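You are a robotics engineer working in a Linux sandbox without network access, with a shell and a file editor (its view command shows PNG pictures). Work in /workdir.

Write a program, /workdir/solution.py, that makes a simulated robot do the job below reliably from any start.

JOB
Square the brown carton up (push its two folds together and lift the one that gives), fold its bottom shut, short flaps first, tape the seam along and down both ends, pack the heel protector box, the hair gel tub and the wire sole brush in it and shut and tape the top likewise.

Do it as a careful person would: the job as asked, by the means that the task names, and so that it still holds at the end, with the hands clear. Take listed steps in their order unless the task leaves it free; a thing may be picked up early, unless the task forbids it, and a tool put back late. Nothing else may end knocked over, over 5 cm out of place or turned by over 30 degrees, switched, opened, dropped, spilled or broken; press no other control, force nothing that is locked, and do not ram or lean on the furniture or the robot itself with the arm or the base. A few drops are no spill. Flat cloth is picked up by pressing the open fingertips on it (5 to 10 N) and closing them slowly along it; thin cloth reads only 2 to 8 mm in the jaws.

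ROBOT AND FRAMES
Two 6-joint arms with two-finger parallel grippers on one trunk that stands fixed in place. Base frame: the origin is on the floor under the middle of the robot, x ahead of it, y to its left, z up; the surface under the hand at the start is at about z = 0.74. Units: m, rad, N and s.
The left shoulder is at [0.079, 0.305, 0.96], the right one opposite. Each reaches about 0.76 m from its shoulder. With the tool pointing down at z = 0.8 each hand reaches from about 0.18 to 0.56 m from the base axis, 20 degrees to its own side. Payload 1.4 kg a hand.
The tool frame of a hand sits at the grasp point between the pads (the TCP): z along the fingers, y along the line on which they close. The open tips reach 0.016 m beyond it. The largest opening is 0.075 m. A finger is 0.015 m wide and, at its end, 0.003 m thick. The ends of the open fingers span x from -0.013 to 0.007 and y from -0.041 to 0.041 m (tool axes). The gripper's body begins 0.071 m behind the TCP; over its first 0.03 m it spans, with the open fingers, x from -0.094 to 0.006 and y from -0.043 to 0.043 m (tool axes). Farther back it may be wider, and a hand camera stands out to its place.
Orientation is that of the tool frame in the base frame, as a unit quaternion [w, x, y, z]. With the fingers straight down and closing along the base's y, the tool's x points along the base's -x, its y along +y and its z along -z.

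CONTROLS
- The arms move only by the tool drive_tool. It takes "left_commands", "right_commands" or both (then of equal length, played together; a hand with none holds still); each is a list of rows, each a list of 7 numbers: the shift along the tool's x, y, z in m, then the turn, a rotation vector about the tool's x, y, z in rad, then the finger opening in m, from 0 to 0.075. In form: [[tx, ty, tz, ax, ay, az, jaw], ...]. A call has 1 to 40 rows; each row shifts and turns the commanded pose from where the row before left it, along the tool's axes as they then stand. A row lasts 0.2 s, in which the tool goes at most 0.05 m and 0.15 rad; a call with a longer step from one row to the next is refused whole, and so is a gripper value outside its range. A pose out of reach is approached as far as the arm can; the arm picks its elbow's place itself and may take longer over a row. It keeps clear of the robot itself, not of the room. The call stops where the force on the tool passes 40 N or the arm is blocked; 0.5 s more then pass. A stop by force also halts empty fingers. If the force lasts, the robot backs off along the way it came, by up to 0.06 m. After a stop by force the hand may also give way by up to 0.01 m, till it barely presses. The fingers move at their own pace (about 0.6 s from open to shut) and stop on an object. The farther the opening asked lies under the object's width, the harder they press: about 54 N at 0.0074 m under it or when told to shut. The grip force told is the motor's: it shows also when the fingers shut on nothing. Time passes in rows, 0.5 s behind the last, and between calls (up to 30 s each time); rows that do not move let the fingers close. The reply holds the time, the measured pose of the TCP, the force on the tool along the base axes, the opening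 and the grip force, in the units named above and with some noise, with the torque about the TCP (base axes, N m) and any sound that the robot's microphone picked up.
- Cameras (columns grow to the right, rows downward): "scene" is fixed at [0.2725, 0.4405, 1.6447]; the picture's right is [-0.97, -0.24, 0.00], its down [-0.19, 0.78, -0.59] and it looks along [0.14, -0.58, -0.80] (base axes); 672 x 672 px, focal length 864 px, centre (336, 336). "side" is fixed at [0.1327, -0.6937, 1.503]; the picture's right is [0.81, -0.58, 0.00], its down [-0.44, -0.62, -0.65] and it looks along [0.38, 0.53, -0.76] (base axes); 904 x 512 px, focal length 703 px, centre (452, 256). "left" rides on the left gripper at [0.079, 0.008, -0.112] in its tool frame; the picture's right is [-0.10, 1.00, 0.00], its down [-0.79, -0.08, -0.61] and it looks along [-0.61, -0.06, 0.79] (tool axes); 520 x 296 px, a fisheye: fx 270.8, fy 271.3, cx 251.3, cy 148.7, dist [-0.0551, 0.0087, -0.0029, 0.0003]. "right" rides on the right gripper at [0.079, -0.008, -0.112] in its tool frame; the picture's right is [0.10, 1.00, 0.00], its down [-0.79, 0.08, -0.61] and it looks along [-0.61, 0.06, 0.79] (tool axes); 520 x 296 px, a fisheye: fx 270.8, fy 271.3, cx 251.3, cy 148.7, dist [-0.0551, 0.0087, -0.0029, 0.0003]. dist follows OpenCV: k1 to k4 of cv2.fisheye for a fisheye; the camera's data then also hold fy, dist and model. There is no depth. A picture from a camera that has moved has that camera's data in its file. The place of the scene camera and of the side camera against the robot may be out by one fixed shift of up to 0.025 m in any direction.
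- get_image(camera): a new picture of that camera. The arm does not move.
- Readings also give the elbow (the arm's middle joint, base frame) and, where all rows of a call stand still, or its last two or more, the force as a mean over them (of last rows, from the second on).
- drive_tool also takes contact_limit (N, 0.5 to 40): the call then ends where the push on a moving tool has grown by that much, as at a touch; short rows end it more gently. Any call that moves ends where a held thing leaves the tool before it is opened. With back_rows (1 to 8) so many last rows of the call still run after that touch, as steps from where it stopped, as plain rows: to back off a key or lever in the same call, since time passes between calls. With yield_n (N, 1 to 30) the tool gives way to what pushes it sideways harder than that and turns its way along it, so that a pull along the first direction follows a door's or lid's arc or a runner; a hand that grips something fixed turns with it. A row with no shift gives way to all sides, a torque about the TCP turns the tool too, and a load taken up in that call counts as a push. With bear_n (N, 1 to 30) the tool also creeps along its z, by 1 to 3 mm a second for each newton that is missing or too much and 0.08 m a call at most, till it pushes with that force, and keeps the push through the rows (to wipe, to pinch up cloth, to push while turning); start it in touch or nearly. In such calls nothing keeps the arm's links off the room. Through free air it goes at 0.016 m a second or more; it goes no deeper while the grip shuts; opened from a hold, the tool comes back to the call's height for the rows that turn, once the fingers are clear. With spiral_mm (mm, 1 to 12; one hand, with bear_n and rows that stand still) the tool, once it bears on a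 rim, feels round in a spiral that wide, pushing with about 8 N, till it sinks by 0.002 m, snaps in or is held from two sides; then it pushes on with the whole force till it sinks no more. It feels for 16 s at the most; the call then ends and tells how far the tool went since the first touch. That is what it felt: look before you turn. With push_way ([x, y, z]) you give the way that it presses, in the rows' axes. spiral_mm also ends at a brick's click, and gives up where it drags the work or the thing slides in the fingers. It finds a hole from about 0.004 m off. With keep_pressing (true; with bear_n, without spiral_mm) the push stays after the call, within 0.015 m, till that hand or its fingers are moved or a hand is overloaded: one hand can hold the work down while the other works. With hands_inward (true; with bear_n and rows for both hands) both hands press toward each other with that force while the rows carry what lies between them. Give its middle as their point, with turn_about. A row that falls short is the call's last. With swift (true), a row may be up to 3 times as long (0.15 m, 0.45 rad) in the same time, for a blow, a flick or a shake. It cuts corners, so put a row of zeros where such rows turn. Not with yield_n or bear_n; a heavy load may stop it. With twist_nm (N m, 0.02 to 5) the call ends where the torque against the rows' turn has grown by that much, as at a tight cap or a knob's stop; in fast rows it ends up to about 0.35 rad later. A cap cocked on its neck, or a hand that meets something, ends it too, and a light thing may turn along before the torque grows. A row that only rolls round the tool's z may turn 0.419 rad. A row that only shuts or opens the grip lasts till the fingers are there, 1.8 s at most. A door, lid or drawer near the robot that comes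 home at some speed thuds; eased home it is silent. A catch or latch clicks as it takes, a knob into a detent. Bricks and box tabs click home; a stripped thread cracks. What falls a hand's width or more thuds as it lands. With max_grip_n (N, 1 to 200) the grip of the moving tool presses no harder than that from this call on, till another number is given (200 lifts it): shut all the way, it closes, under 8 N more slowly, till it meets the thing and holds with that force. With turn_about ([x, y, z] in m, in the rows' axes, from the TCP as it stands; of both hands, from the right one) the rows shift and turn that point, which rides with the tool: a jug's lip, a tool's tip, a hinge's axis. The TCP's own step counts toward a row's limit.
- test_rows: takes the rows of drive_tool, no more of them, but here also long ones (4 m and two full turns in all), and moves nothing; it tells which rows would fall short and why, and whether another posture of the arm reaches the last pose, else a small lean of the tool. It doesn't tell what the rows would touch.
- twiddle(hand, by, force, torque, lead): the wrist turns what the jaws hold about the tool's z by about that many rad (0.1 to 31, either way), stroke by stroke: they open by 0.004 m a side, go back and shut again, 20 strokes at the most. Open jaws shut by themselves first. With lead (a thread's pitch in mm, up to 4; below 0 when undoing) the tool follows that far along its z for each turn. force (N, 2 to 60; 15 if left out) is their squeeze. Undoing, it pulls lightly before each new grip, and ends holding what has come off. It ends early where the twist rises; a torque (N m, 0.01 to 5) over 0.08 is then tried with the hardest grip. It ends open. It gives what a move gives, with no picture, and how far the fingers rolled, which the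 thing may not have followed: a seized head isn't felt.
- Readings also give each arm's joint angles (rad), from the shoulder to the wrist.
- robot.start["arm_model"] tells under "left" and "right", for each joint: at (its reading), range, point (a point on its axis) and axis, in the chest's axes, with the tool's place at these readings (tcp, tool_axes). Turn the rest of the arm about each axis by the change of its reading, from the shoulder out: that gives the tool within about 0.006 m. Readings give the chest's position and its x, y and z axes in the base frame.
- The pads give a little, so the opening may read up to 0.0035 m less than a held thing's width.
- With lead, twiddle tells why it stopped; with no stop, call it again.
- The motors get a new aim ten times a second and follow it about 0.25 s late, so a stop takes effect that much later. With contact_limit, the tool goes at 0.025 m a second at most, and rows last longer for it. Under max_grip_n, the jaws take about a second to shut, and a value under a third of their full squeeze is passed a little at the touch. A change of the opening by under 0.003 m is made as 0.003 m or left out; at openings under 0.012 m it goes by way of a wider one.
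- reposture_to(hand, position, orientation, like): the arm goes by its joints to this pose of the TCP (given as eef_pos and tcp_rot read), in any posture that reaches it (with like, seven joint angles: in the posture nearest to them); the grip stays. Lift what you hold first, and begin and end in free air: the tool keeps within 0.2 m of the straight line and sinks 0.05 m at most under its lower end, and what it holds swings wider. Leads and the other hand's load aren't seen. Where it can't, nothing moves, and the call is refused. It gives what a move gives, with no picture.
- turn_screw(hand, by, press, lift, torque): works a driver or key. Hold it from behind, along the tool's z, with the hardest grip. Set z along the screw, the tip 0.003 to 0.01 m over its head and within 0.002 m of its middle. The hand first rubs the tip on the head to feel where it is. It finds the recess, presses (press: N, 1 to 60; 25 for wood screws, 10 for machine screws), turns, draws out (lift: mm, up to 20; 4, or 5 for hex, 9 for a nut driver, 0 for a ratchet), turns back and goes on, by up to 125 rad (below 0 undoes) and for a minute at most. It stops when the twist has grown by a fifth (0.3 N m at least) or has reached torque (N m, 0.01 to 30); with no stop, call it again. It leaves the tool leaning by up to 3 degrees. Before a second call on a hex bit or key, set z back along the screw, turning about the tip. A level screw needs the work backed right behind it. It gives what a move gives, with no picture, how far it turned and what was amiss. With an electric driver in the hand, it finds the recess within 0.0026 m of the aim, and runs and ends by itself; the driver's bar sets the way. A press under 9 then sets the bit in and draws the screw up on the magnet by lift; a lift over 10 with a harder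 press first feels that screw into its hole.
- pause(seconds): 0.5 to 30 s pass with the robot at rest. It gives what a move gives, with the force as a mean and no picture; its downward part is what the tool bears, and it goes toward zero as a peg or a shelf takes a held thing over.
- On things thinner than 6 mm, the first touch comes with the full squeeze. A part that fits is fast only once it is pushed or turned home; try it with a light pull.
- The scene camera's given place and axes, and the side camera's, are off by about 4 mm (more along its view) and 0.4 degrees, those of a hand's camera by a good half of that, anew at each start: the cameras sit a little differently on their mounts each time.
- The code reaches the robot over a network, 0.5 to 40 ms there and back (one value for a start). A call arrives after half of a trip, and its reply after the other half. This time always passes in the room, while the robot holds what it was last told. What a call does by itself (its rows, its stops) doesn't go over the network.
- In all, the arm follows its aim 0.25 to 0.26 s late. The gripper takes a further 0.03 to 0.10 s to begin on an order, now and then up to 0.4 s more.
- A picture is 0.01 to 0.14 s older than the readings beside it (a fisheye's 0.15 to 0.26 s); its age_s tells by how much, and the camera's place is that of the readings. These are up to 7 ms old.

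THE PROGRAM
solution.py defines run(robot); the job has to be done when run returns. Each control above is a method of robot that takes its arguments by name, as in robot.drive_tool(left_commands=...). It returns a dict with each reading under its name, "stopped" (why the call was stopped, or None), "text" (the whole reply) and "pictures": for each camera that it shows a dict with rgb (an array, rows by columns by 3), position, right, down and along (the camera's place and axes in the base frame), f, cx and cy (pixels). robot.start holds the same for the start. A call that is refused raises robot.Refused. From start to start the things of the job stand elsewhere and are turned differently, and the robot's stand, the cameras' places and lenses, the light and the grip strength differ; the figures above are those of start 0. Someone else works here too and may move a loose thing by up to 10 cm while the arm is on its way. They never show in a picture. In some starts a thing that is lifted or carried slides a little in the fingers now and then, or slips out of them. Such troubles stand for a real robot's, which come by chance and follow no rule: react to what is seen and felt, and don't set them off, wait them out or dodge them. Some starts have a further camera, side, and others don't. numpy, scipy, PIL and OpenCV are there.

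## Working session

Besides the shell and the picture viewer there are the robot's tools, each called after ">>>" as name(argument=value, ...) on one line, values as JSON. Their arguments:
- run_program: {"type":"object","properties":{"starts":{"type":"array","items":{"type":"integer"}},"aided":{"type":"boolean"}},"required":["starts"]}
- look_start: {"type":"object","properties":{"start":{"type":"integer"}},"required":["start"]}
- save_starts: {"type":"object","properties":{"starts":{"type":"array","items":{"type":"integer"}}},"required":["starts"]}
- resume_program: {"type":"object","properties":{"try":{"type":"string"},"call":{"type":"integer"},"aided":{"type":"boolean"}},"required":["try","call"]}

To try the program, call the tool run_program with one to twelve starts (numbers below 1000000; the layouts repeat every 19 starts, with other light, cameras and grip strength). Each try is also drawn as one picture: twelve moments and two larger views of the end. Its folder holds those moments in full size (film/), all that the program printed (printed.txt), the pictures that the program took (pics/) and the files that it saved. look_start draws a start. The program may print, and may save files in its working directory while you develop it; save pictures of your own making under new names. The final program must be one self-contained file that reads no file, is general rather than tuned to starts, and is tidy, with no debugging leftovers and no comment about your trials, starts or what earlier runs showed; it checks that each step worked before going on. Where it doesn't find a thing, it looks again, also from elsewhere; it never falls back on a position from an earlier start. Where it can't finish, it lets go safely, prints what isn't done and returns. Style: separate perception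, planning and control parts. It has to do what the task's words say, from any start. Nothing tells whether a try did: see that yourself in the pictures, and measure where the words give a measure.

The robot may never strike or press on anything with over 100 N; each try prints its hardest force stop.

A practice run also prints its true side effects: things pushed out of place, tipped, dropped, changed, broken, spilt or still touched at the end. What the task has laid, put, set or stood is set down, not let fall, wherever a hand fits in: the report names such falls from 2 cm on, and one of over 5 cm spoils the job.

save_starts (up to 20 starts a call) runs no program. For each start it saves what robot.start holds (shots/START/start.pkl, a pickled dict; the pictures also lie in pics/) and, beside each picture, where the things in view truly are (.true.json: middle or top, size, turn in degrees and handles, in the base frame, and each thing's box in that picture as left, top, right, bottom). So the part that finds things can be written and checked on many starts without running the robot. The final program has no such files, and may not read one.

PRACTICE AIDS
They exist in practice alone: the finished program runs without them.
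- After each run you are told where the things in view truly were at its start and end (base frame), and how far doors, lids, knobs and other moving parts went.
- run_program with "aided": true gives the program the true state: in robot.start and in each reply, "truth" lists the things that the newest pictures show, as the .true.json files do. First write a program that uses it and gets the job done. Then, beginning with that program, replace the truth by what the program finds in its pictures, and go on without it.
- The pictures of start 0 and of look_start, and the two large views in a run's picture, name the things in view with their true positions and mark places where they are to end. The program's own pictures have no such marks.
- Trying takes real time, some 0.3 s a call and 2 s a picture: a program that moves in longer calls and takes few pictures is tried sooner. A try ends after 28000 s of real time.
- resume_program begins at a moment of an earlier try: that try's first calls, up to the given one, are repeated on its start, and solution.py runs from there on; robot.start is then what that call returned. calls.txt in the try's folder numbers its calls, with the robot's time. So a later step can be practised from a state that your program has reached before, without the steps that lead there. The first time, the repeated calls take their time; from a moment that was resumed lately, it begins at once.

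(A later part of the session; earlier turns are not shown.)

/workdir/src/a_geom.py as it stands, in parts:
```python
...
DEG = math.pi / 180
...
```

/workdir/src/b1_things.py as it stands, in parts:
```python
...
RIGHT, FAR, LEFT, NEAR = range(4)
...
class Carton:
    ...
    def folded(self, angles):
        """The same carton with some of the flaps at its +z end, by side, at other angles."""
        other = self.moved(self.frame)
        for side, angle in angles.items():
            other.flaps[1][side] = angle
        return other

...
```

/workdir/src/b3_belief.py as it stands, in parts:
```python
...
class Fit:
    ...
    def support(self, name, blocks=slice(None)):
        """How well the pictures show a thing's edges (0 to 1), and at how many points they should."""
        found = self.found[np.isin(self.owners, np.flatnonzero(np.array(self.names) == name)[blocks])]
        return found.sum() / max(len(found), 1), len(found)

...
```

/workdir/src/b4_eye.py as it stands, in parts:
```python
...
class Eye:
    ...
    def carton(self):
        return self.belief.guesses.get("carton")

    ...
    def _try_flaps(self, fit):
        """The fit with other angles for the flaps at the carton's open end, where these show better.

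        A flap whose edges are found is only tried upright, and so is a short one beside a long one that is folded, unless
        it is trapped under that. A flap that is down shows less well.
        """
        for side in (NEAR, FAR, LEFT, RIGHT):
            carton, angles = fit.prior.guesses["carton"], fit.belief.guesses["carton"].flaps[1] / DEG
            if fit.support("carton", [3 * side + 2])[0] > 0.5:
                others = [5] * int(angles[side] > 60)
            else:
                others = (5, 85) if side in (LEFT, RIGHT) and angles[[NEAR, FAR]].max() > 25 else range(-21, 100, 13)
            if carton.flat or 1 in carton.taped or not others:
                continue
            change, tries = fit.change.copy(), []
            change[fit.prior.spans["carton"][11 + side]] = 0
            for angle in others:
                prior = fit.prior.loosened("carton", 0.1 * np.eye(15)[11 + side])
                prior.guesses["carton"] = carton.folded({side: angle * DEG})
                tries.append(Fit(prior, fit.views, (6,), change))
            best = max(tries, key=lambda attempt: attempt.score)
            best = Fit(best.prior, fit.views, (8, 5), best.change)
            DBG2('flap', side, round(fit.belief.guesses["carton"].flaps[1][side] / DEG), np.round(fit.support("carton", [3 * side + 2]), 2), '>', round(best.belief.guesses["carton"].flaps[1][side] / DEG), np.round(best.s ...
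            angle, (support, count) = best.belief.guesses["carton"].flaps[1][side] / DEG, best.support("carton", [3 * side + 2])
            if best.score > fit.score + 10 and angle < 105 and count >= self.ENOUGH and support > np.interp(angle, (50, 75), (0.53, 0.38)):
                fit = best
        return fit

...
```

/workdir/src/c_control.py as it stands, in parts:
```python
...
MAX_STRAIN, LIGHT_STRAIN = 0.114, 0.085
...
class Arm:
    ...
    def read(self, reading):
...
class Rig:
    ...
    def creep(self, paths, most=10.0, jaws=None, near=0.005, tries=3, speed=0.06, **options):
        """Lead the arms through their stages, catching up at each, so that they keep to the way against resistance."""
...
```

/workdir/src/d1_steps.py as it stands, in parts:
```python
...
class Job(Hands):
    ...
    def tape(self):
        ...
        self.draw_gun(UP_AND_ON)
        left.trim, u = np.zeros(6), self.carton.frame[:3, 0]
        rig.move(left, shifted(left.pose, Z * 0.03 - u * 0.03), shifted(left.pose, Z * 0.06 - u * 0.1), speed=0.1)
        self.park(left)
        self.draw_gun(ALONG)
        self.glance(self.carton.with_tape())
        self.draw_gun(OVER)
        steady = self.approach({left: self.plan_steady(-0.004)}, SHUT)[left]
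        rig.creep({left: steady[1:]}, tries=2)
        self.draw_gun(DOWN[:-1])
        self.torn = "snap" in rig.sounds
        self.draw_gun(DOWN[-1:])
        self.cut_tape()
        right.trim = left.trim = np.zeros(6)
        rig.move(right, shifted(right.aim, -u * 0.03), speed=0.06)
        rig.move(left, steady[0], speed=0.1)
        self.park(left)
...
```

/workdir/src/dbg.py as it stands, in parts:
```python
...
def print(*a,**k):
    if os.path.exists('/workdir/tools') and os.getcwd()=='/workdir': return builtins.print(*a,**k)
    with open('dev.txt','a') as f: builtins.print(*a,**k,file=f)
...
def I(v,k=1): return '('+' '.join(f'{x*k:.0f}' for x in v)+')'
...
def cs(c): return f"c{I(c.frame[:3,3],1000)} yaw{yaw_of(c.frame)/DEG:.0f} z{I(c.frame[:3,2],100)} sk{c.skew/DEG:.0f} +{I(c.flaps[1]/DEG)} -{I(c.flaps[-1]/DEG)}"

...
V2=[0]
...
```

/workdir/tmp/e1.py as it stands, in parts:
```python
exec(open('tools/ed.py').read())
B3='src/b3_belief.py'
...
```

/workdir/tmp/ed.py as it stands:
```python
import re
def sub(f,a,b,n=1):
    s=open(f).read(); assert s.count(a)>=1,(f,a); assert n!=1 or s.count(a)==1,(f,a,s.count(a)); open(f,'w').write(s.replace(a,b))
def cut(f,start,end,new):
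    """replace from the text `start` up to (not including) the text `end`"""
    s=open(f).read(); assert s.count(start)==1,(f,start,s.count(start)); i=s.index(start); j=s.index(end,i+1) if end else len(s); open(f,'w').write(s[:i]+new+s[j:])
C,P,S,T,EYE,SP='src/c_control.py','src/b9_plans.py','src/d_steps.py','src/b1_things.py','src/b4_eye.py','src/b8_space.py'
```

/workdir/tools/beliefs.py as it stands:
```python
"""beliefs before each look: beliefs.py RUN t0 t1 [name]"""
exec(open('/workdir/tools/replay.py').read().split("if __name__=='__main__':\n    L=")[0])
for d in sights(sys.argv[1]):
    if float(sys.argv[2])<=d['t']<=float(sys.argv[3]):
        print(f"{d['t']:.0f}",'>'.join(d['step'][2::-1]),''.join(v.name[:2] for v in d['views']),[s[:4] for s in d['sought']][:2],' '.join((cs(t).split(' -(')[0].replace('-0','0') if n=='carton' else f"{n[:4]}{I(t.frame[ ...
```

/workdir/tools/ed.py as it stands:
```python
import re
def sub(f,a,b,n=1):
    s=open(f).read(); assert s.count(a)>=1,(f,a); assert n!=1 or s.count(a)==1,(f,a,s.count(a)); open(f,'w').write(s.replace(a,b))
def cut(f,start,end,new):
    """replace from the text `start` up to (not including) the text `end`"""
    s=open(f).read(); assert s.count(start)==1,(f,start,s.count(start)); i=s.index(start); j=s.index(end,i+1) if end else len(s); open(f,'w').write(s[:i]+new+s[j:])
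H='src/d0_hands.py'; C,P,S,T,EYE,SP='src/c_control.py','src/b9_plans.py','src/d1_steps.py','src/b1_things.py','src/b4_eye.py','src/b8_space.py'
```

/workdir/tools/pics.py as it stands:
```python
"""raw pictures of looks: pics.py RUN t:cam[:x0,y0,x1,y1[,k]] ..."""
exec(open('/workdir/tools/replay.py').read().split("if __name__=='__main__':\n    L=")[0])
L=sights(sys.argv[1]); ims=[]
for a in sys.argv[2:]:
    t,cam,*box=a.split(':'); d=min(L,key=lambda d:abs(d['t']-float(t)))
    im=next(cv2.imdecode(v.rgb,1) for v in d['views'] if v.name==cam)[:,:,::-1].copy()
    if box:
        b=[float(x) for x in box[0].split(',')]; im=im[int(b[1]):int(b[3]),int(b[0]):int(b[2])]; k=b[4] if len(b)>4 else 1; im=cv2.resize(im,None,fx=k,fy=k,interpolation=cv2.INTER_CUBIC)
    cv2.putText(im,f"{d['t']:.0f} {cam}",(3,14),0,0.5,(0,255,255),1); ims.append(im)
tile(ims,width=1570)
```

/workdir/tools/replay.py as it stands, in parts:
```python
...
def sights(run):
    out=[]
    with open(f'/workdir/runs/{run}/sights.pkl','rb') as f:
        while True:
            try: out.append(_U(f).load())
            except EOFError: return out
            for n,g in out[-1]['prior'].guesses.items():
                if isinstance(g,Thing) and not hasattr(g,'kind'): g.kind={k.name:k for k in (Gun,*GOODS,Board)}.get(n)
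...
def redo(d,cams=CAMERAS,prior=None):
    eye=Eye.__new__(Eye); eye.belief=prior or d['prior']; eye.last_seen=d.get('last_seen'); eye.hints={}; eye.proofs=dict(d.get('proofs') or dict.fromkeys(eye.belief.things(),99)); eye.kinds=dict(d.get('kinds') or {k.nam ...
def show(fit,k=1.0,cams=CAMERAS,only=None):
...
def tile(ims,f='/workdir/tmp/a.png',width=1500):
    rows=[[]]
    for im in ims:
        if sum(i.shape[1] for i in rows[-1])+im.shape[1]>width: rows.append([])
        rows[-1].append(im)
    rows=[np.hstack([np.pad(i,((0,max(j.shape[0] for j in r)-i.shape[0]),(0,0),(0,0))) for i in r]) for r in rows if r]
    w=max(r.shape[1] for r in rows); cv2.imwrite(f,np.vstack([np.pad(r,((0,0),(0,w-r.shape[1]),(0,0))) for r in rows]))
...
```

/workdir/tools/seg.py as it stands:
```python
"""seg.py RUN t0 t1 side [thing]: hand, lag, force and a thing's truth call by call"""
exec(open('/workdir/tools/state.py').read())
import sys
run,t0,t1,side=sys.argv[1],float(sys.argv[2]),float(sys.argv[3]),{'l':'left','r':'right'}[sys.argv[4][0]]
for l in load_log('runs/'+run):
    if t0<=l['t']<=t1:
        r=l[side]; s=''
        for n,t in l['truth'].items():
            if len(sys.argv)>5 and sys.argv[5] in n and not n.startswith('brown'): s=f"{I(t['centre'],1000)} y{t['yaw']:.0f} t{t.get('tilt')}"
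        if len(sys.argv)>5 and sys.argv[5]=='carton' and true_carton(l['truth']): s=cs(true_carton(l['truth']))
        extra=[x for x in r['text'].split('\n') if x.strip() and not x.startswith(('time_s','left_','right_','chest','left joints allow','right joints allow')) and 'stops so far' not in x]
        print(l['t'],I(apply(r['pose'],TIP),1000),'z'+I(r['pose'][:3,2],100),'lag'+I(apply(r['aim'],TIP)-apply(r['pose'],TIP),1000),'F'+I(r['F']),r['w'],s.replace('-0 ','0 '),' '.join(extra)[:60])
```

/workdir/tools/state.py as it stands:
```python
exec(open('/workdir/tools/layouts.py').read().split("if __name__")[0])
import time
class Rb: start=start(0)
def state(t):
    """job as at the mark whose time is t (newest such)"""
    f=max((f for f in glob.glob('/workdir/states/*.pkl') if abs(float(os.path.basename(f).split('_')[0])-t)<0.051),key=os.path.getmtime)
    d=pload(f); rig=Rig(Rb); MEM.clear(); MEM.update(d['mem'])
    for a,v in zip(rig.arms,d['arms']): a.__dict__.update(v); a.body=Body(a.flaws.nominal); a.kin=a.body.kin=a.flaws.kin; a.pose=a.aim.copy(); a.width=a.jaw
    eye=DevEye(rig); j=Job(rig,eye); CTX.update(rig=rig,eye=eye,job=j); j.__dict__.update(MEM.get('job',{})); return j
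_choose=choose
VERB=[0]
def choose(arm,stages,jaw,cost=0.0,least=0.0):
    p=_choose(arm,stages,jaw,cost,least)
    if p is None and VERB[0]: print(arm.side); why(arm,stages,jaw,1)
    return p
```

View /workdir/tmp/a.png

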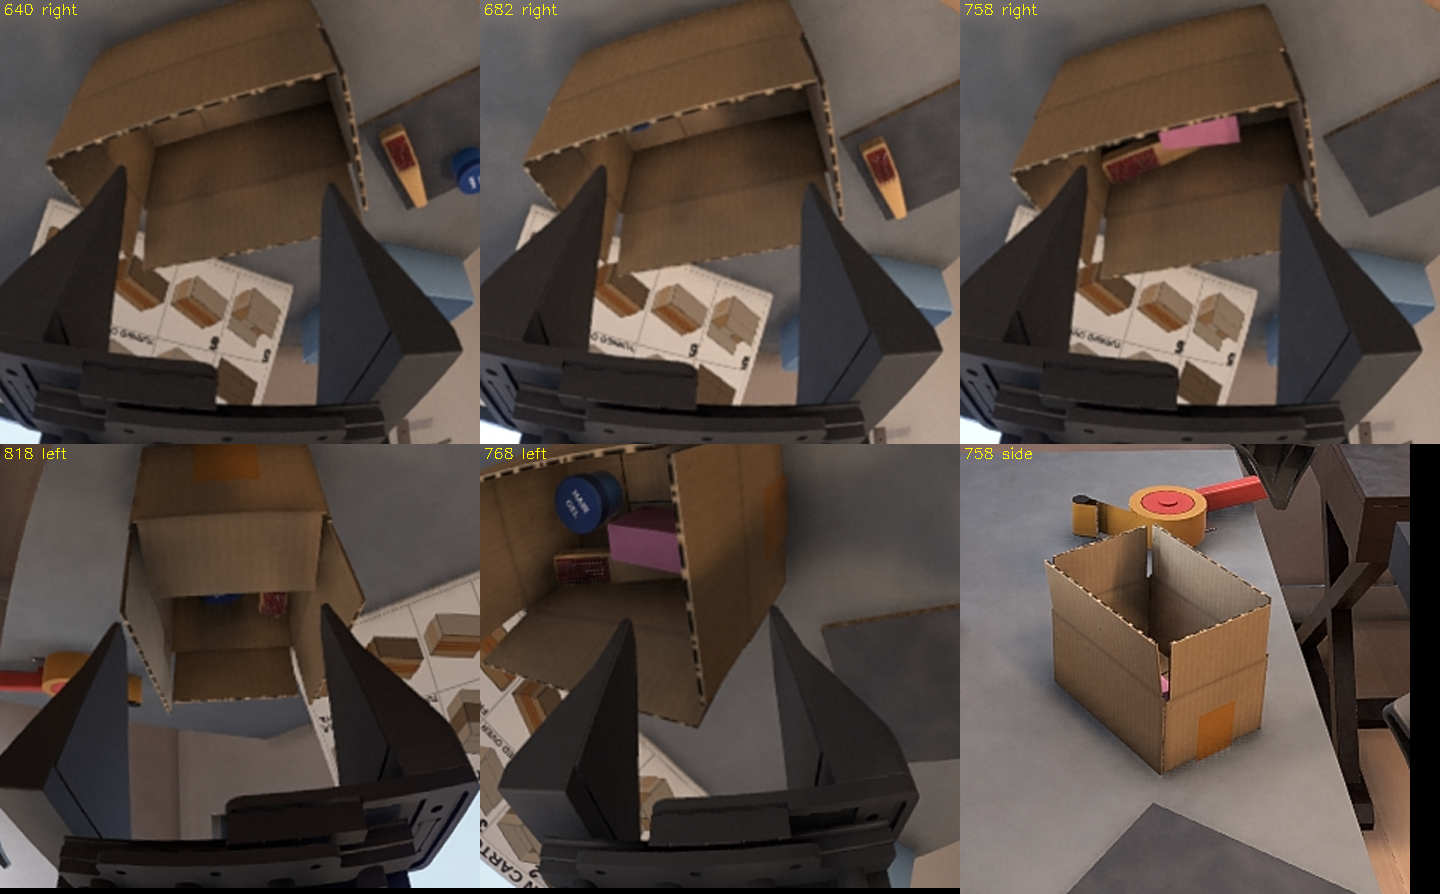

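```bash
cd /workdir && python3 tools/seg.py 118_start105 736 758 r | cut -c1-230; grep -n "def plan_stow" -A24 src/b9_plans.py; python3 tools/beliefs.py 118_start105 620 770 cart heel hair wire | cut -c1-260; python3 tools/pics.py 118_start105 740:right:100,0,420,296,1.5 740:left:100,0,420,296,1.5 740:side:350,50,650,350,1.5 739:right:100,0,420,296,1.5 663:right:100,0,420,296,1.5 740:scene:100,200,450,550,1.3
```

```text
737.0 (494 -271 937) z(33 -2 -94) lag(-1 -2 2) F(-2 0 -2) 0.0297  
738.0 (493 -272 939) z(34 -1 -94) lag(0 -0 -1) F(7 2 2) 0.0297  
742.0 (499 -273 895) z(29 -8 -95) lag(-3 3 -11) F(-0 1 4) 0.0297  
743.3 (500 -271 886) z(27 -8 -96) lag(-4 0 -3) F(-2 -0 1) 0.0294  
744.8 (487 -271 831) z(14 -13 -98) lag(7 -1 8) F(-3 -2 0) 0.0297  
745.5 (491 -271 835) z(16 -13 -98) lag(3 -1 4) F(-1 -1 0) 0.0297  
747.0 (516 -242 800) z(38 -0 -92) lag(-4 1 -6) F(1 -0 1) 0.0297  
747.8 (516 -242 799) z(38 -0 -92) lag(-4 0 -5) F(5 0 0) 0.0297  
748.7 (523 -239 795) z(41 -0 -91) lag(-11 -2 -17) F(0 -1 6) 0.0297  
749.5 (521 -240 797) z(40 -0 -92) lag(-9 -1 -4) F(1 -0 0) 0.0297  
750.4 (523 -241 801) z(41 -1 -91) lag(-12 -0 -8) F(0 -0 2) 0.0434  
753.3 (489 -271 926) z(31 -3 -95) lag(4 -1 12) F(0 -0 -2) 0.0437  
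757.2 (365 -250 989) z(22 4 -97) lag(-1 0 1) F(-3 0 -3) 0.0745  
591:def plan_stow(arm, carton, good):
592-    """A path that lowers a good to its slot in the carton.
593-
594-    The hand only just fits between the short flaps: tilted, with its camera over the one that is nearer to the slot.
595-    """
596-    yaws, end = np.arange(-8, 9, 2) * DEG, np.sign(good.slot[0])
597-    floor = Carton.CARD - Carton.HINGE[1] + good.grip[2]
598-    space = around([], carton, [(side, -1) for side in range(4)])
599-    entering = [((0.05 * end, y, floor + height), lean * DEG) for y, height, lean in ((0.004, 0.19, 16), (0.008, 0.135, 10), (0.005, 0.09, 4))]
600-    moments = entering + [((*good.slot, floor + height), good.lean) for height in (0.045, 0.03, 0.018, 0.008, 0)]
601-    stages = [Stage(carton.frame @ pose(place, rot(X * lean) @ rot(np.outer(yaws + math.pi * (end < 0), Z)))
602-                    @ good_grips(np.zeros(3), [STOWING_TILT]), space) for place, lean in moments]
603-    return choose(arm, stages, good.size[1], 8 * np.abs(yaws), -0.02)
604-
605-
606-def fetching_grips(good):
607-    """The grips by which a good can be stowed, and what speaks against each."""
608-    grips = good_grips(good.grip, STOWING_TILT + np.array([-6, 0, 6]), (-6, 0, 6))
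609-    cost = 5 * np.abs(grips[:, 2, 0] - math.sin(STOWING_TILT * DEG)) + 5 * np.abs(grips[:, 2, 1])
610-    return (good.alike[:, None] @ grips).reshape(-1, 4, 4), np.tile(cost, len(good.alike))
611-
612-
613-def leeway(arm, stages):
614-    """How far (rad) the arm stays from its limits, and from so straight an elbow that it would follow its aim badly."""
615-    return np.min([np.minimum(arm.kin.margin(s.poses), arm.kin.joints(s.poses)[..., 2] - 0.72) for s in stages], 0)
622 pack>stow>reach scsiri [] hair(470 100 748)113 wire(511 21 748)-130 c(473 -225 790) yaw-54 z(1 0 100) sk0 +(-1 -5 1 0)
624 stow>bear>see_held scsileri [] hair(470 100 748)113 wire(511 21 748)-129 c(473 -225 790) yaw-55 z(0 0 100) sk0 +(-1 -5 1 0) heel(455 -189 938)-55
640 find>search>view scsileri ['cart'] hair(470 100 748)113 wire(510 20 748)-129 heel(453 -220 744)-55 c(473 -225 790) yaw-55 z(0 0 100) sk0 +(-1 -5 1 0)
646 pack>take>reach scsiri [] hair(470 100 748)113 wire(510 20 748)-129 heel(451 -222 744)-56 c(467 -228 790) yaw-55 z(0 0 100) sk0 +(-1 -8 1 0)
650 in_place>pack>take scsiri [] hair(470 100 748)113 wire(511 21 748)-129 heel(451 -222 744)-56 c(466 -229 791) yaw-55 z(0 0 100) sk0 +(-1 -9 1 0)
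662 pack>stow>reach scsiri [] wire(511 20 748)-129 heel(451 -222 744)-56 c(466 -229 790) yaw-55 z(0 0 100) sk0 +(-1 -9 1 0)
663 stow>bear>see_held scsileri [] wire(511 21 748)-129 heel(446 -218 745)-56 c(466 -229 790) yaw-55 z(0 0 100) sk0 +(-1 -9 1 0) hair(503 -259 938)-54
682 find>search>view scsileri ['cart'] wire(511 21 748)-129 heel(447 -218 745)-59 hair(492 -285 744)-57 c(466 -229 790) yaw-55 z(0 0 100) sk0 +(-1 -9 1 0)
692 relay>take>reach scsile [] wire(511 21 748)-129 heel(447 -218 746)-59 hair(489 -287 744)-57 c(462 -233 790) yaw-56 z(0 0 100) sk0 +(-1 -8 1 0)
695 pack>relay>take scsile [] wire(511 21 748)-129 heel(447 -218 746)-59 hair(489 -287 744)-57 c(462 -233 790) yaw-56 z(0 -1 100) sk0 +(-2 -8 3 1)
711 pack>relay>put scsile [] heel(447 -218 746)-59 hair(489 -287 744)-57 c(462 -233 790) yaw-56 z(0 0 100) sk0 +(-2 -9 3 1) wire(431 19 744)140
723 pack>take>reach scsiri [] heel(447 -218 746)-59 hair(489 -287 744)-57 wire(433 19 748)140 c(462 -233 790) yaw-56 z(0 0 100) sk0 +(-2 -9 2 1)
726 in_place>pack>take scsiri [] heel(447 -218 746)-59 hair(489 -287 744)-57 wire(433 20 749)140 c(461 -233 790) yaw-56 z(0 0 100) sk0 +(-1 -9 1 0)
739 pack>stow>reach scsiri [] heel(447 -218 746)-59 hair(489 -287 744)-57 c(461 -233 790) yaw-56 z(0 0 100) sk0 +(-1 -9 1 0)
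740 stow>bear>see_held scsileri [] heel(443 -222 746)-59 hair(488 -290 744)-56 c(461 -233 790) yaw-56 z(0 0 100) sk0 +(-1 -9 1 0) wire(481 -257 937)-55
758 find>search>view scsileri ['cart'] heel(442 -222 746)-59 hair(488 -290 744)-56 wire(514 -226 744)-55 c(461 -233 790) yaw-56 z(0 0 100) sk0 +(-1 -9 1 0)
768 crease_left_flap>brace>reach scsileri [] c(469 -233 790) yaw-57 z(0 0 100) sk0 +(-2 -9 1 0)
```

View /workdir/tmp/a.png

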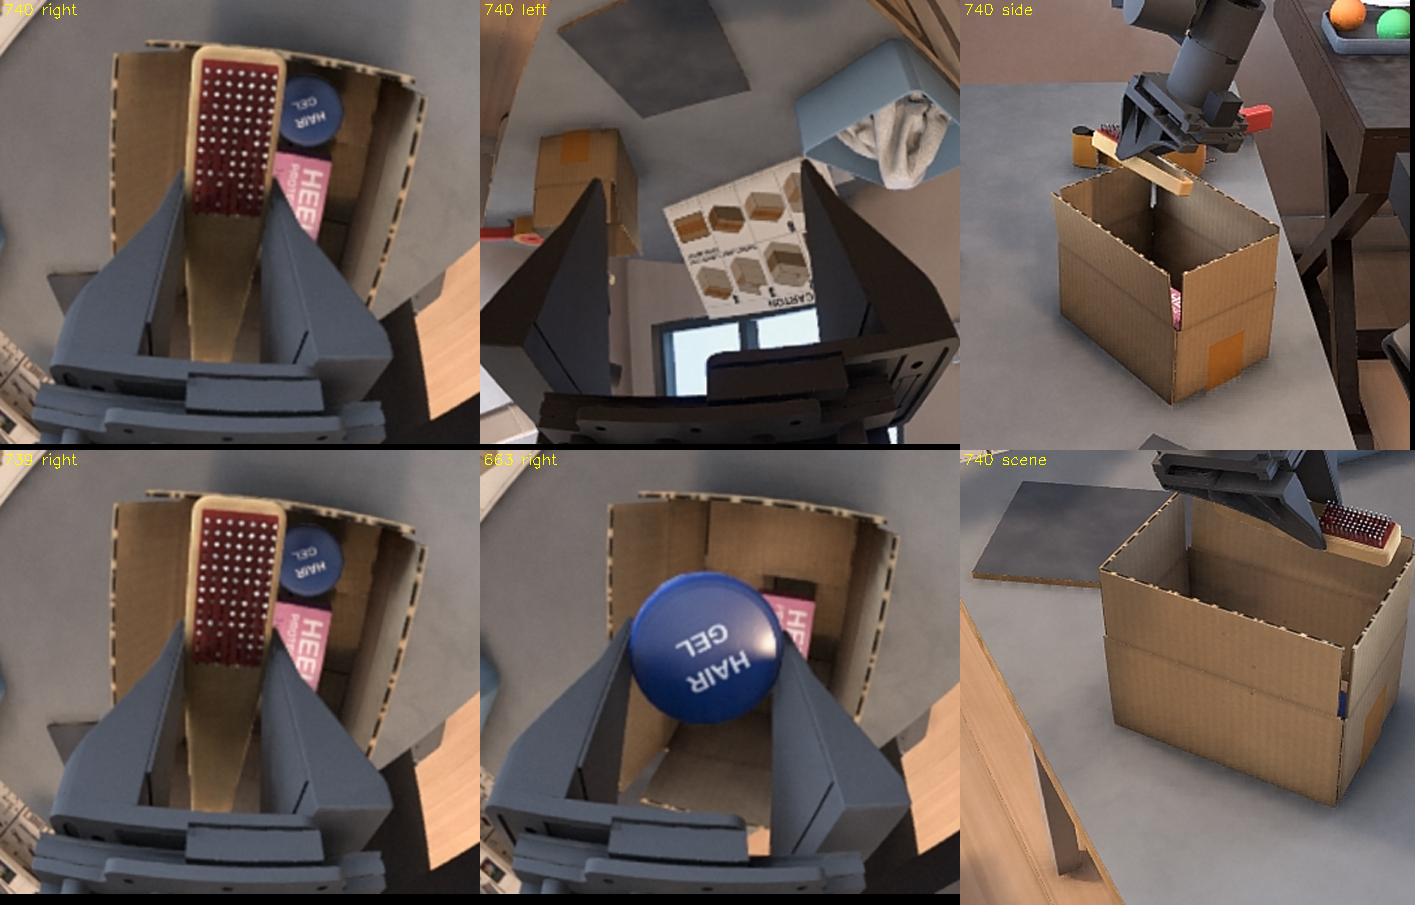

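```bash
cd /workdir && python3 tools/pics.py 118_start105 768:left:120,0,280,120,4.5 758:right:170,40,330,160,4.5 740:right:220,30,380,190,4 782:left:100,0,420,296,2 782:right:100,0,420,296,2 2>&1 | tail -1; python3 tools/seg.py 118_start107 628 650 r | cut -c1-130 | head -14;  python3 tools/seg.py 118_start105 624 636 r | cut -c1-130
```

```text
632.6 (502 -274 895) z(28 -8 -96) lag(-2 6 -11) F(1 2 3) 0.0297  
633.3 (504 -272 888) z(28 -8 -96) lag(-3 3 -5) F(5 1 4) 0.0297  
634.9 (494 -266 829) z(15 -11 -98) lag(4 -4 9) F(-1 0 0) 0.0297  
635.6 (498 -268 835) z(16 -12 -98) lag(0 -2 4) F(4 1 -1) 0.0297  
637.1 (519 -241 797) z(37 0 -93) lag(-4 2 -4) F(6 2 -2) 0.0297  
637.9 (515 -239 793) z(37 1 -93) lag(1 -0 1) F(-0 -1 2) 0.0297  
638.8 (515 -240 778) z(36 0 -93) lag(1 1 0) F(-0 0 -1) 0.0297  
639.7 (518 -238 770) z(37 1 -93) lag(-2 -1 -4) F(-1 -0 2) 0.0297  
640.6 (521 -238 764) z(38 1 -92) lag(-5 -2 -8) F(-1 -0 3) 0.0297  
641.4 (521 -237 765) z(38 1 -92) lag(-6 -2 -3) F(0 -0 0) 0.0297  
642.3 (524 -237 768) z(39 1 -92) lag(-8 -2 -5) F(1 0 0) 0.0436  
645.4 (496 -271 935) z(33 -2 -94) lag(2 -0 3) F(2 2 -0) 0.0436  
649.6 (367 -249 989) z(22 3 -97) lag(1 0 2) F(-5 0 -4) 0.0746  
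625.6 (452 -178 901) z(2 27 -96) lag(-1 -1 -2) F(-6 -2 -1) 0.049  
627.0 (446 -182 853) z(-7 21 -98) lag(2 1 1) F(1 0 -0) 0.049  
628.5 (442 -210 809) z(-14 15 -98) lag(1 -2 0) F(-1 1 0) 0.049  
629.4 (445 -211 795) z(-14 15 -98) lag(-2 -0 -1) F(1 1 1) 0.049  
630.3 (444 -212 784) z(-14 15 -98) lag(-1 0 -2) F(0 1 1) 0.049  
631.2 (444 -212 773) z(-14 15 -98) lag(-1 1 -1) F(-1 0 1) 0.049  
632.0 (446 -212 767) z(-13 16 -98) lag(-4 0 -3) F(-2 -0 3) 0.049  
632.9 (449 -211 766) z(-12 16 -98) lag(-6 -0 -2) F(2 1 1) 0.063  
```

View /workdir/tmp/a.png

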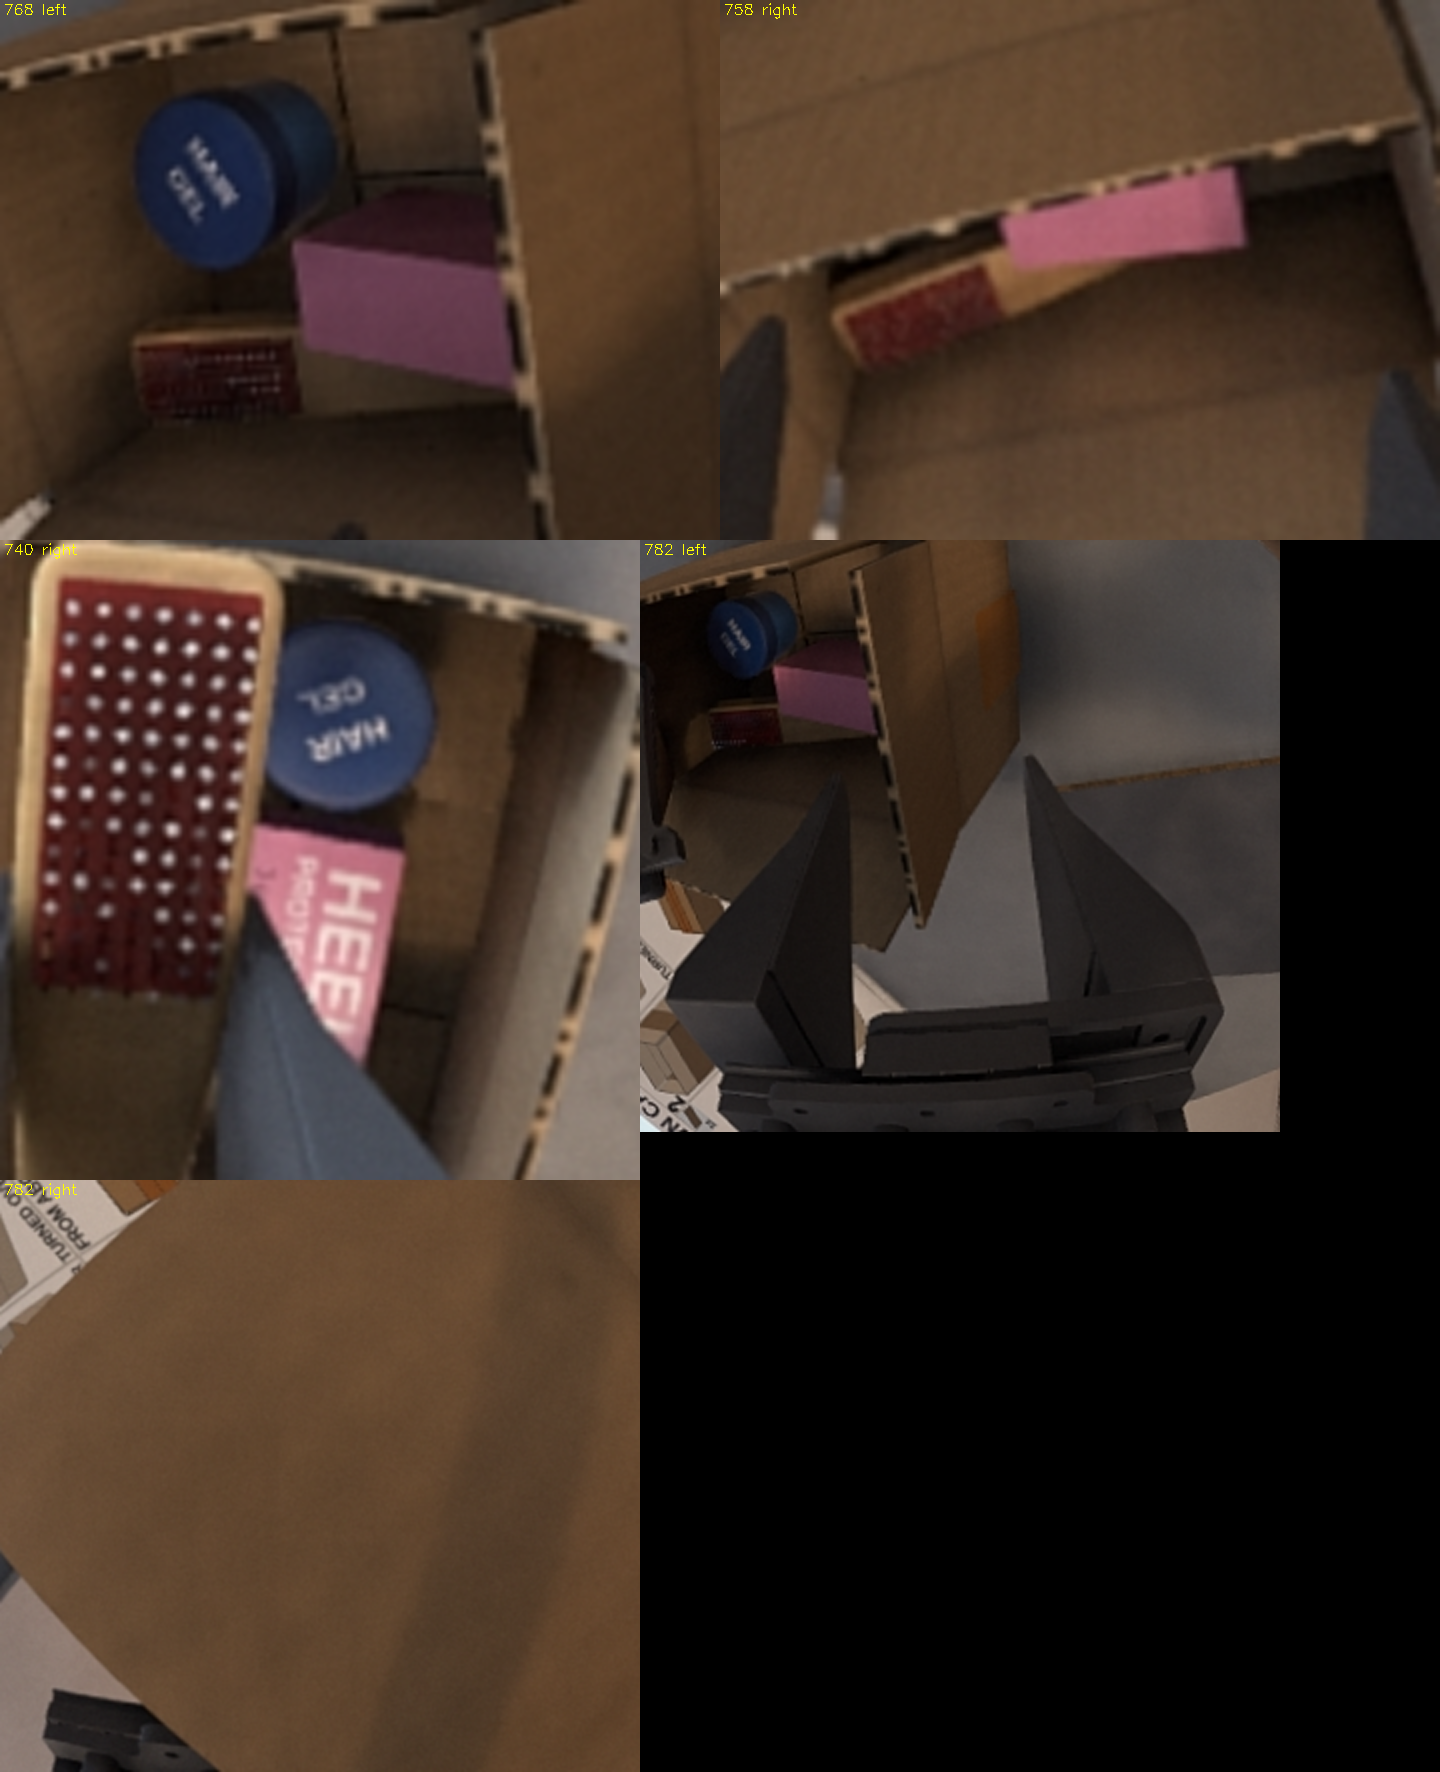

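```bash
cd /workdir && python3 - <<'E'
exec(open('tools/ed.py').read())
sub(P,"for height in (0.045, 0.03, 0.018, 0.008, 0)]","for height in (0.07, 0.045, 0.03, 0.018, 0.008, 0)]")
E
sed -n '/Done: packing the wire/,$p' runs/118_start116/dev.txt | cut -c1-260; python3 tools/seg.py 118_start116 975 1010 l | cut -c1-220;  python3 tools/seg.py 118_start116 975 1005 r | cut -c1-150
```

```text
<t781.5 c735> Done: packing the wire sole brush
[both] ?
[sheared] ?
[square] ?
[turned] ?
[braced] ?
[pinched 0.0255] ?
[creased] ?
<t840.4 c791> [trapped] ?
<t882.1 c828> [rolled] ?
<t905.4 c848> took gun 0.0218
[clamp] ?
held ('(-0 1 -1)', '(0 -0 -1)')
felt (-0 1 0)
felt (-0 -0 6)
felt (0 0 -2)
  <row 9 (left hand): the arm was blocked (hand on something outside)>  <row 12 (left hand): the arm was blocked (hand on something outside)>  <snap, rip, snap, rip | row 12 (left hand): the arm was blocked (hand on something outside)>felt (2 -3 -0)
  <snap, rip>felt (-5 7 0)
  <snap, rip>  <snap>[taped] ?
<t1039.5 c956> tints [0.16, 0.16, 0.2, 0.16, 0.14]
took gun 0.0218
[clamp] ?
held ('(-0 -1 -2)', '(0 0 -0)')
felt (-2 2 0)
felt (-0 -0 7)
  <rip, rip>felt (-0 -0 0)
  <row 9 (left hand): the arm was blocked (hand on something outside)>felt (-2 3 0)
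  <rip, snap, rip>felt (0 -0 -0)
  <snap>[taped] ?
<t1172.9 c1062> tints [0.16, 0.16, 0.2, 0.17, 0.14]
<t1180.9 c1069> Done: shutting and taping the top
took gun 0.0218
<t1202.6 c1095> Done: putting the tape gun back
975.7 (340 294 1026) z(35 -44 -83) lag(-3 -3 2) F(1 0 0) 0.075  heard: rip
977.4 (340 294 1026) z(35 -44 -83) lag(-3 -3 2) F(1 1 -0) 0.075  heard: rip
979.1 (340 294 1026) z(35 -44 -83) lag(-3 -3 2) F(2 -1 2) 0.075  heard: rip
981.5 (340 294 1026) z(35 -44 -83) lag(-3 -3 2) F(2 0 -0) 0.075  heard: rip
982.4 (340 294 1026) z(35 -44 -83) lag(-3 -3 2) F(2 1 0) 0.075  
983.5 (340 294 1026) z(35 -44 -83) lag(-3 -3 2) F(1 -0 0) 0.075  
984.4 (340 294 1026) z(35 -44 -83) lag(-3 -3 2) F(2 -0 0) 0.075  
988.9 (486 -182 881) z(-9 -95 -31) lag(-1 -3 -1) F(-5 4 2) 0.0  
989.6 (485 -183 877) z(-9 -95 -31) lag(0 -1 2) F(-7 5 1) 0.0  
990.3 (486 -185 879) z(-9 -95 -31) lag(-1 -0 0) F(-1 1 0) 0.0  
991.5 (487 -186 855) z(-9 -95 -30) lag(-2 1 -6) F(4 -3 0) 0.0  
992.2 (486 -186 850) z(-9 -95 -31) lag(-1 1 -1) F(3 0 1) 0.0  
995.0 (487 -187 852) z(-9 -95 -30) lag(-2 2 -3) F(2 -2 -1) 0.0  stopped in row 9 (left hand): the arm was blocked (hand on s
999.8 (488 -187 854) z(-9 -95 -29) lag(-3 3 -5) F(5 -3 -1) 0.0  heard: rip stopped in row 12 (left hand): the arm was blocke
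1004.7 (488 -186 852) z(-8 -95 -30) lag(-2 1 -3) F(3 -2 -1) 0.0  heard: snap, rip, snap, rip stopped in row 12 (left hand): t
1009.0 (486 -183 844) z(-8 -94 -32) lag(-1 -2 5) F(-2 2 12) 0.0  heard: snap, rip
1009.7 (486 -183 844) z(-8 -94 -32) lag(-1 -2 5) F(-1 2 12) 0.0  
975.7 (418 -115 1024) z(86 47 -20) lag(3 -1 -0) F(2 -0 4) 0.0218  heard: rip
977.4 (389 -73 1009) z(88 43 -18) lag(1 -1 -2) F(0 -1 4) 0.0218  heard: rip
979.1 (363 -35 987) z(90 40 -14) lag(0 -2 -3) F(1 -1 5) 0.0218  heard: rip
981.5 (347 -18 982) z(91 39 -13) lag(2 -1 -2) F(1 -3 1) 0.0218  heard: rip
982.4 (334 2 970) z(91 39 -15) lag(3 -2 3) F(1 -4 -3) 0.0218  
983.5 (328 12 947) z(92 38 -12) lag(-1 -0 -0) F(0 -0 -0) 0.0218  
984.4 (330 11 932) z(92 38 -12) lag(0 -1 -1) F(-1 -3 -0) 0.0218  
988.9 (330 10 932) z(92 38 -12) lag(0 -1 -1) F(-0 0 -3) 0.0218  
989.6 (330 10 932) z(92 38 -12) lag(0 -1 -1) F(-1 -1 -2) 0.0218  
990.3 (330 10 932) z(92 38 -12) lag(0 -1 -1) F(-0 -0 -4) 0.0218  
991.5 (330 10 932) z(92 38 -12) lag(0 -1 -1) F(-1 -0 -3) 0.0218  
992.2 (330 10 932) z(92 38 -12) lag(0 -1 -1) F(0 -1 -2) 0.0218  
995.0 (327 9 916) z(91 39 -16) lag(3 1 15) F(-1 0 -3) 0.0218  stopped in row 9 (left hand): the arm was blocked (hand on s
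999.8 (330 7 910) z(90 40 -18) lag(4 -2 21) F(0 2 -2) 0.0218  heard: rip stopped in row 12 (left hand): the arm was blocke
1004.7 (329 4 898) z(90 40 -20) lag(5 1 23) F(0 1 -4) 0.0218  heard: snap, rip, snap, rip stopped in row 12 (left hand): t
```

```bash
cd /workdir && grep -c "left hand): the arm was blocked" runs/1*/dev.txt | grep -v ":0"; grep -n "def shut" -A4 src/b1_things.py; python3 - <<'E'
exec(open('tools/ed.py').read())
sub(S,"rig.creep({left: steady[1:]}, tries=2)","rig.creep({left: steady[1:]}, tries=2, strain=LIGHT_STRAIN)")
sub(EYE,'''        it is trapped under that. A flap that is down shows less well.
''','''        it is trapped under that. A flap that is down shows less well; a long one is either held so or has sprung up.
''')
sub(EYE,'''            if fit.support("carton", [3 * side + 2])[0] > 0.5:
                others = [5] * int(angles[side] > 60)
            else:
''','''            held = side in (NEAR, FAR) and angles[side] > 72
            if fit.support("carton", [3 * side + 2])[0] > 0.5:
                others = [5] * int(angles[side] > 60)
            elif held:
                others = (5, 37)
            else:
''')
sub(EYE,'''            if best.score > fit.score + 10 and angle < 105 and count >= self.ENOUGH and support > np.interp(angle, (50, 75), (0.53, 0.38)):
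                fit = best''','''            shown = count >= self.ENOUGH and support > np.interp(angle, (50, 75), (0.53, 0.38))
            if shown and best.score > fit.score + 10 and angle < (50 if held else 105):
                fit = best''')
E
cat > tmp/cl.py <<'E'
exec(open('/workdir/tools/replay.py').read().split("if __name__=='__main__':\n    L=")[0])
for r in sys.argv[1:]:
    for d in sights(r):
        if d['step'][:2]==['glance','clamp']:
            e=redo(d); print(r,round(d['t']),I(e.carton.flaps[1]/DEG),e.carton.shut,np.round(e.fit.support('carton'),2),flush=True)
E
(python3 tmp/cl.py 118_start111 > tmp/h0.txt 2>&1 & python3 tmp/cl.py 118_start113 118_start116 > tmp/h1.txt 2>&1; wait); cat tmp/h0.txt tmp/h1.txt
```

```text
runs/100_start24/dev.txt:1
runs/105_start22/dev.txt:1
runs/112_start57/dev.txt:1
runs/112_start63/dev.txt:2
runs/118_start116/dev.txt:2
103:    def shut(self):
104-        """Whether all flaps of the +z end are down."""
105-        return self.flaps[1][[NEAR, FAR]].min() > 72 * DEG and self.flaps[1].min() > 55 * DEG
106-
107-    @property
118_start111 297 (94 93 86 93) True [  0.42 709.  ]
118_start111 358 (93 92 86 91) True [  0.42 698.  ]
118_start111 418 (93 93 94 93) True [  0.46 658.  ]
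118_start111 479 (93 92 95 93) True [  0.45 676.  ]
118_start111 543 (93 92 96 92) True [  0.45 688.  ]
118_start111 606 (92 94 95 92) True [  0.45 667.  ]
118_start111 669 (93 93 94 92) True [  0.46 674.  ]
118_start111 1211 (89 95 89 96) True [  0.43 643.  ]
118_start111 1276 (91 94 97 92) True [  0.49 676.  ]
118_start113 303 (90 89 87 92) True [  0.47 704.  ]
118_start113 366 (93 97 87 23) False [  0.51 701.  ]
118_start113 432 (89 92 87 94) True [  0.47 712.  ]
118_start113 493 (92 93 87 24) False [  0.5 739. ]
118_start113 980 (91 97 92 93) True [  0.47 570.  ]
118_start116 329 (92 93 85 96) True [  0.44 891.  ]
118_start116 392 (92 93 96 93) True [  0.46 822.  ]
118_start116 939 (90 93 94 91) True [  0.47 823.  ]
118_start116 1073 (90 90 90 90) True [  0.4 827. ]
```

```bash
cd /workdir && cat tmp/fl.py | head -20; cat > tmp/cl2.py <<'E'
exec(open('/workdir/tools/replay.py').read().split("if __name__=='__main__':\n    L=")[0])
V2[0]=True; ims=[]
for d in sights(sys.argv[1]):
    if min(abs(d['t']-float(t)) for t in sys.argv[2:])<1:
        e=redo(d); ims+=[np.ascontiguousarray(i[:420,:520]) for i in show(e.fit,1.6,only='carton')]
tile(ims,width=1600)
E
python3 tmp/cl2.py 118_start113 366 493
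```

```text
exec(open('/workdir/tools/replay.py').read().split("if __name__=='__main__':\n    L=")[0])
S=sights(sys.argv[1]); ims=[]
for t in sys.argv[2:]:
    d=min(S,key=lambda d:abs(d['t']-float(t))); eye=redo(d)
    print(d['t'],cs(d['prior'].guesses['carton']),'>',cs(eye.carton),np.round(eye.fit.support('carton'),2))
    for im in show(eye.fit,1.6,only='carton'): im=np.ascontiguousarray(im[:420,:520]); cv2.putText(im,f"{d['t']:.0f}",(3,14),0,0.5,(0,255,255),1); ims.append(im)
tile(ims,width=1560)
    flap 3 94 [ 0.36 62.  ] > 23 [ 0.57 86.  ] 11
    flap 1 97 [ 0.4 87. ] > 36 [  0.4 119. ] -13
    flap 2 87 [  0.5 127. ] > 9 [  0.25 125.  ] -41
    flap 0 93 [ 0.36 20.  ] > 82 [ 0.42 47.  ] -15
    flap 3 95 [ 0.33 67.  ] > 24 [ 0.57 86.  ] 11
    flap 1 93 [  0.41 109.  ] > 36 [  0.41 118.  ] -10
    flap 2 87 [  0.48 126.  ] > 87 [  0.5 126. ] -19
    flap 0 92 [ 0.34 17.  ] > 4 [ 0.26 58.  ] -19
```

View /workdir/tmp/a.png

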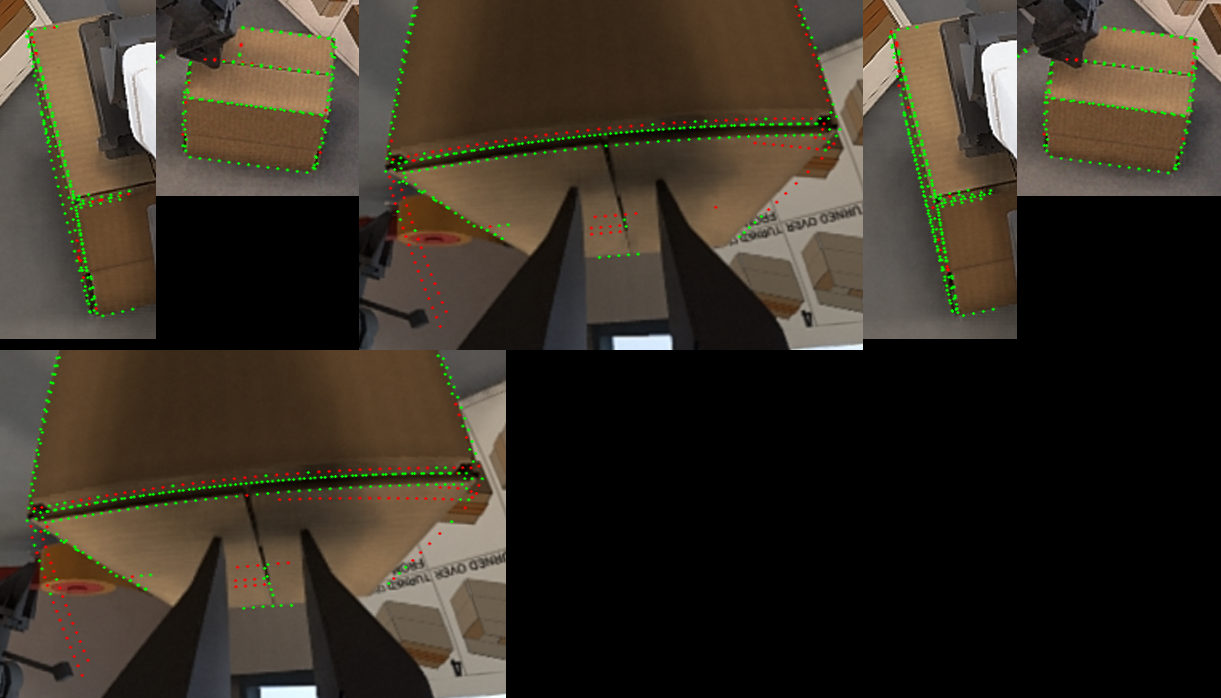

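```bash
cd /workdir && cat > tmp/cl3.py <<'E'
exec(open('/workdir/tools/replay.py').read().split("if __name__=='__main__':\n    L=")[0])
V2[0]=True
S=sights(sys.argv[1]); n=0
for a,d in zip(S,S[1:]):
    c=d['prior'].guesses.get('carton')
    if c and c.upright and 1 not in c.taped and c.flaps[1][[NEAR,FAR]].max()>72*DEG and d['step'][0]=='view' and n<2:
        print(sys.argv[1],round(d['t']),cs(c)); e=redo(d); print('   >',cs(e.carton)); n+=1
E
(python3 tmp/cl3.py 118_start111 > tmp/h0.txt 2>&1 & (python3 tmp/cl3.py 118_start113; python3 tmp/cl3.py 118_start116) > tmp/h1.txt 2>&1; wait); cat tmp/h0.txt tmp/h1.txt | grep -v "flap [02]" | cut -c1-130
```

```text
(no output)
```

```bash
cd /workdir && python3 - <<'E'
exec(open('/workdir/tools/replay.py').read().split("if __name__=='__main__':\n    L=")[0])
V2[0]=True
for r,lo,hi in (('118_start111',298,350),('118_start113',304,360),('118_start116',330,385)):
    for d in sights(r):
        if lo<d['t']<hi and 'achieve' in d['step'] or lo<d['t']<hi and 'inspect' in d['step']:
            c=d['prior'].guesses['carton']; print(r,round(d['t']),d['step'],cs(c))
            d['prior'].guesses['carton']=c.folded({NEAR:90*DEG,FAR:90*DEG})
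            e=redo(d); print('   >',cs(e.carton)); break
E
```

```text
118_start111 315 ['put', 'let_go', 'achieve', 'do'] c(429 -206 854) yaw-54 z(1 -2 100) sk-1 +(91 95 86 58) -(-1 -0 0 1)
    flap 3 90 [  0.24 123.  ] > 50 [  0.61 183.  ] 66
    flap 1 90 [ 0.27 94.  ] > 48 [  0.66 173.  ] 88
    flap 2 85 [ 0.26 55.  ] > 81 [ 0.24 91.  ] -12
    flap 0 91 [ 0.43 42.  ] > 86 [ 0.46 41.  ] -8
   > c(430 -208 854) yaw-54 z(1 -2 100) sk-1 +(91 48 85 90) -(-1 1 0 1)
118_start113 322 ['put', 'let_go', 'achieve', 'do'] c(434 -206 854) yaw-51 z(2 -0 100) sk1 +(94 94 88 20) -(0 0 0 0)
    flap 3 90 [ 0.32 79.  ] > 48 [  0.68 129.  ] 60
    flap 1 90 [  0.38 100.  ] > 49 [  0.71 125.  ] 38
    flap 2 88 [ 0.4 49. ] > 87 [ 0.42 49.  ] 3
    flap 0 94 [ 0.38 25.  ] > 85 [ 0.44 22.  ] -4
   > c(434 -208 854) yaw-51 z(1 -0 100) sk1 +(94 49 88 49) -(0 0 1 0)
118_start116 349 ['put', 'let_go', 'achieve', 'do'] c(424 -209 854) yaw-52 z(2 -2 100) sk0 +(94 86 86 59) -(-2 1 1 -0)
    flap 3 90 [  0.26 106.  ] > 50 [  0.54 150.  ] 37
    flap 1 90 [  0.25 133.  ] > 49 [  0.66 142.  ] 70
    flap 2 86 [ 0.39 36.  ] > 84 [ 0.4 34. ] 5
    flap 0 94 [ 0.32 51.  ] > 85 [ 0.5 50. ] 14
   > c(424 -211 854) yaw-52 z(1 -2 100) sk0 +(85 49 86 50) -(-2 1 1 -0)
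```

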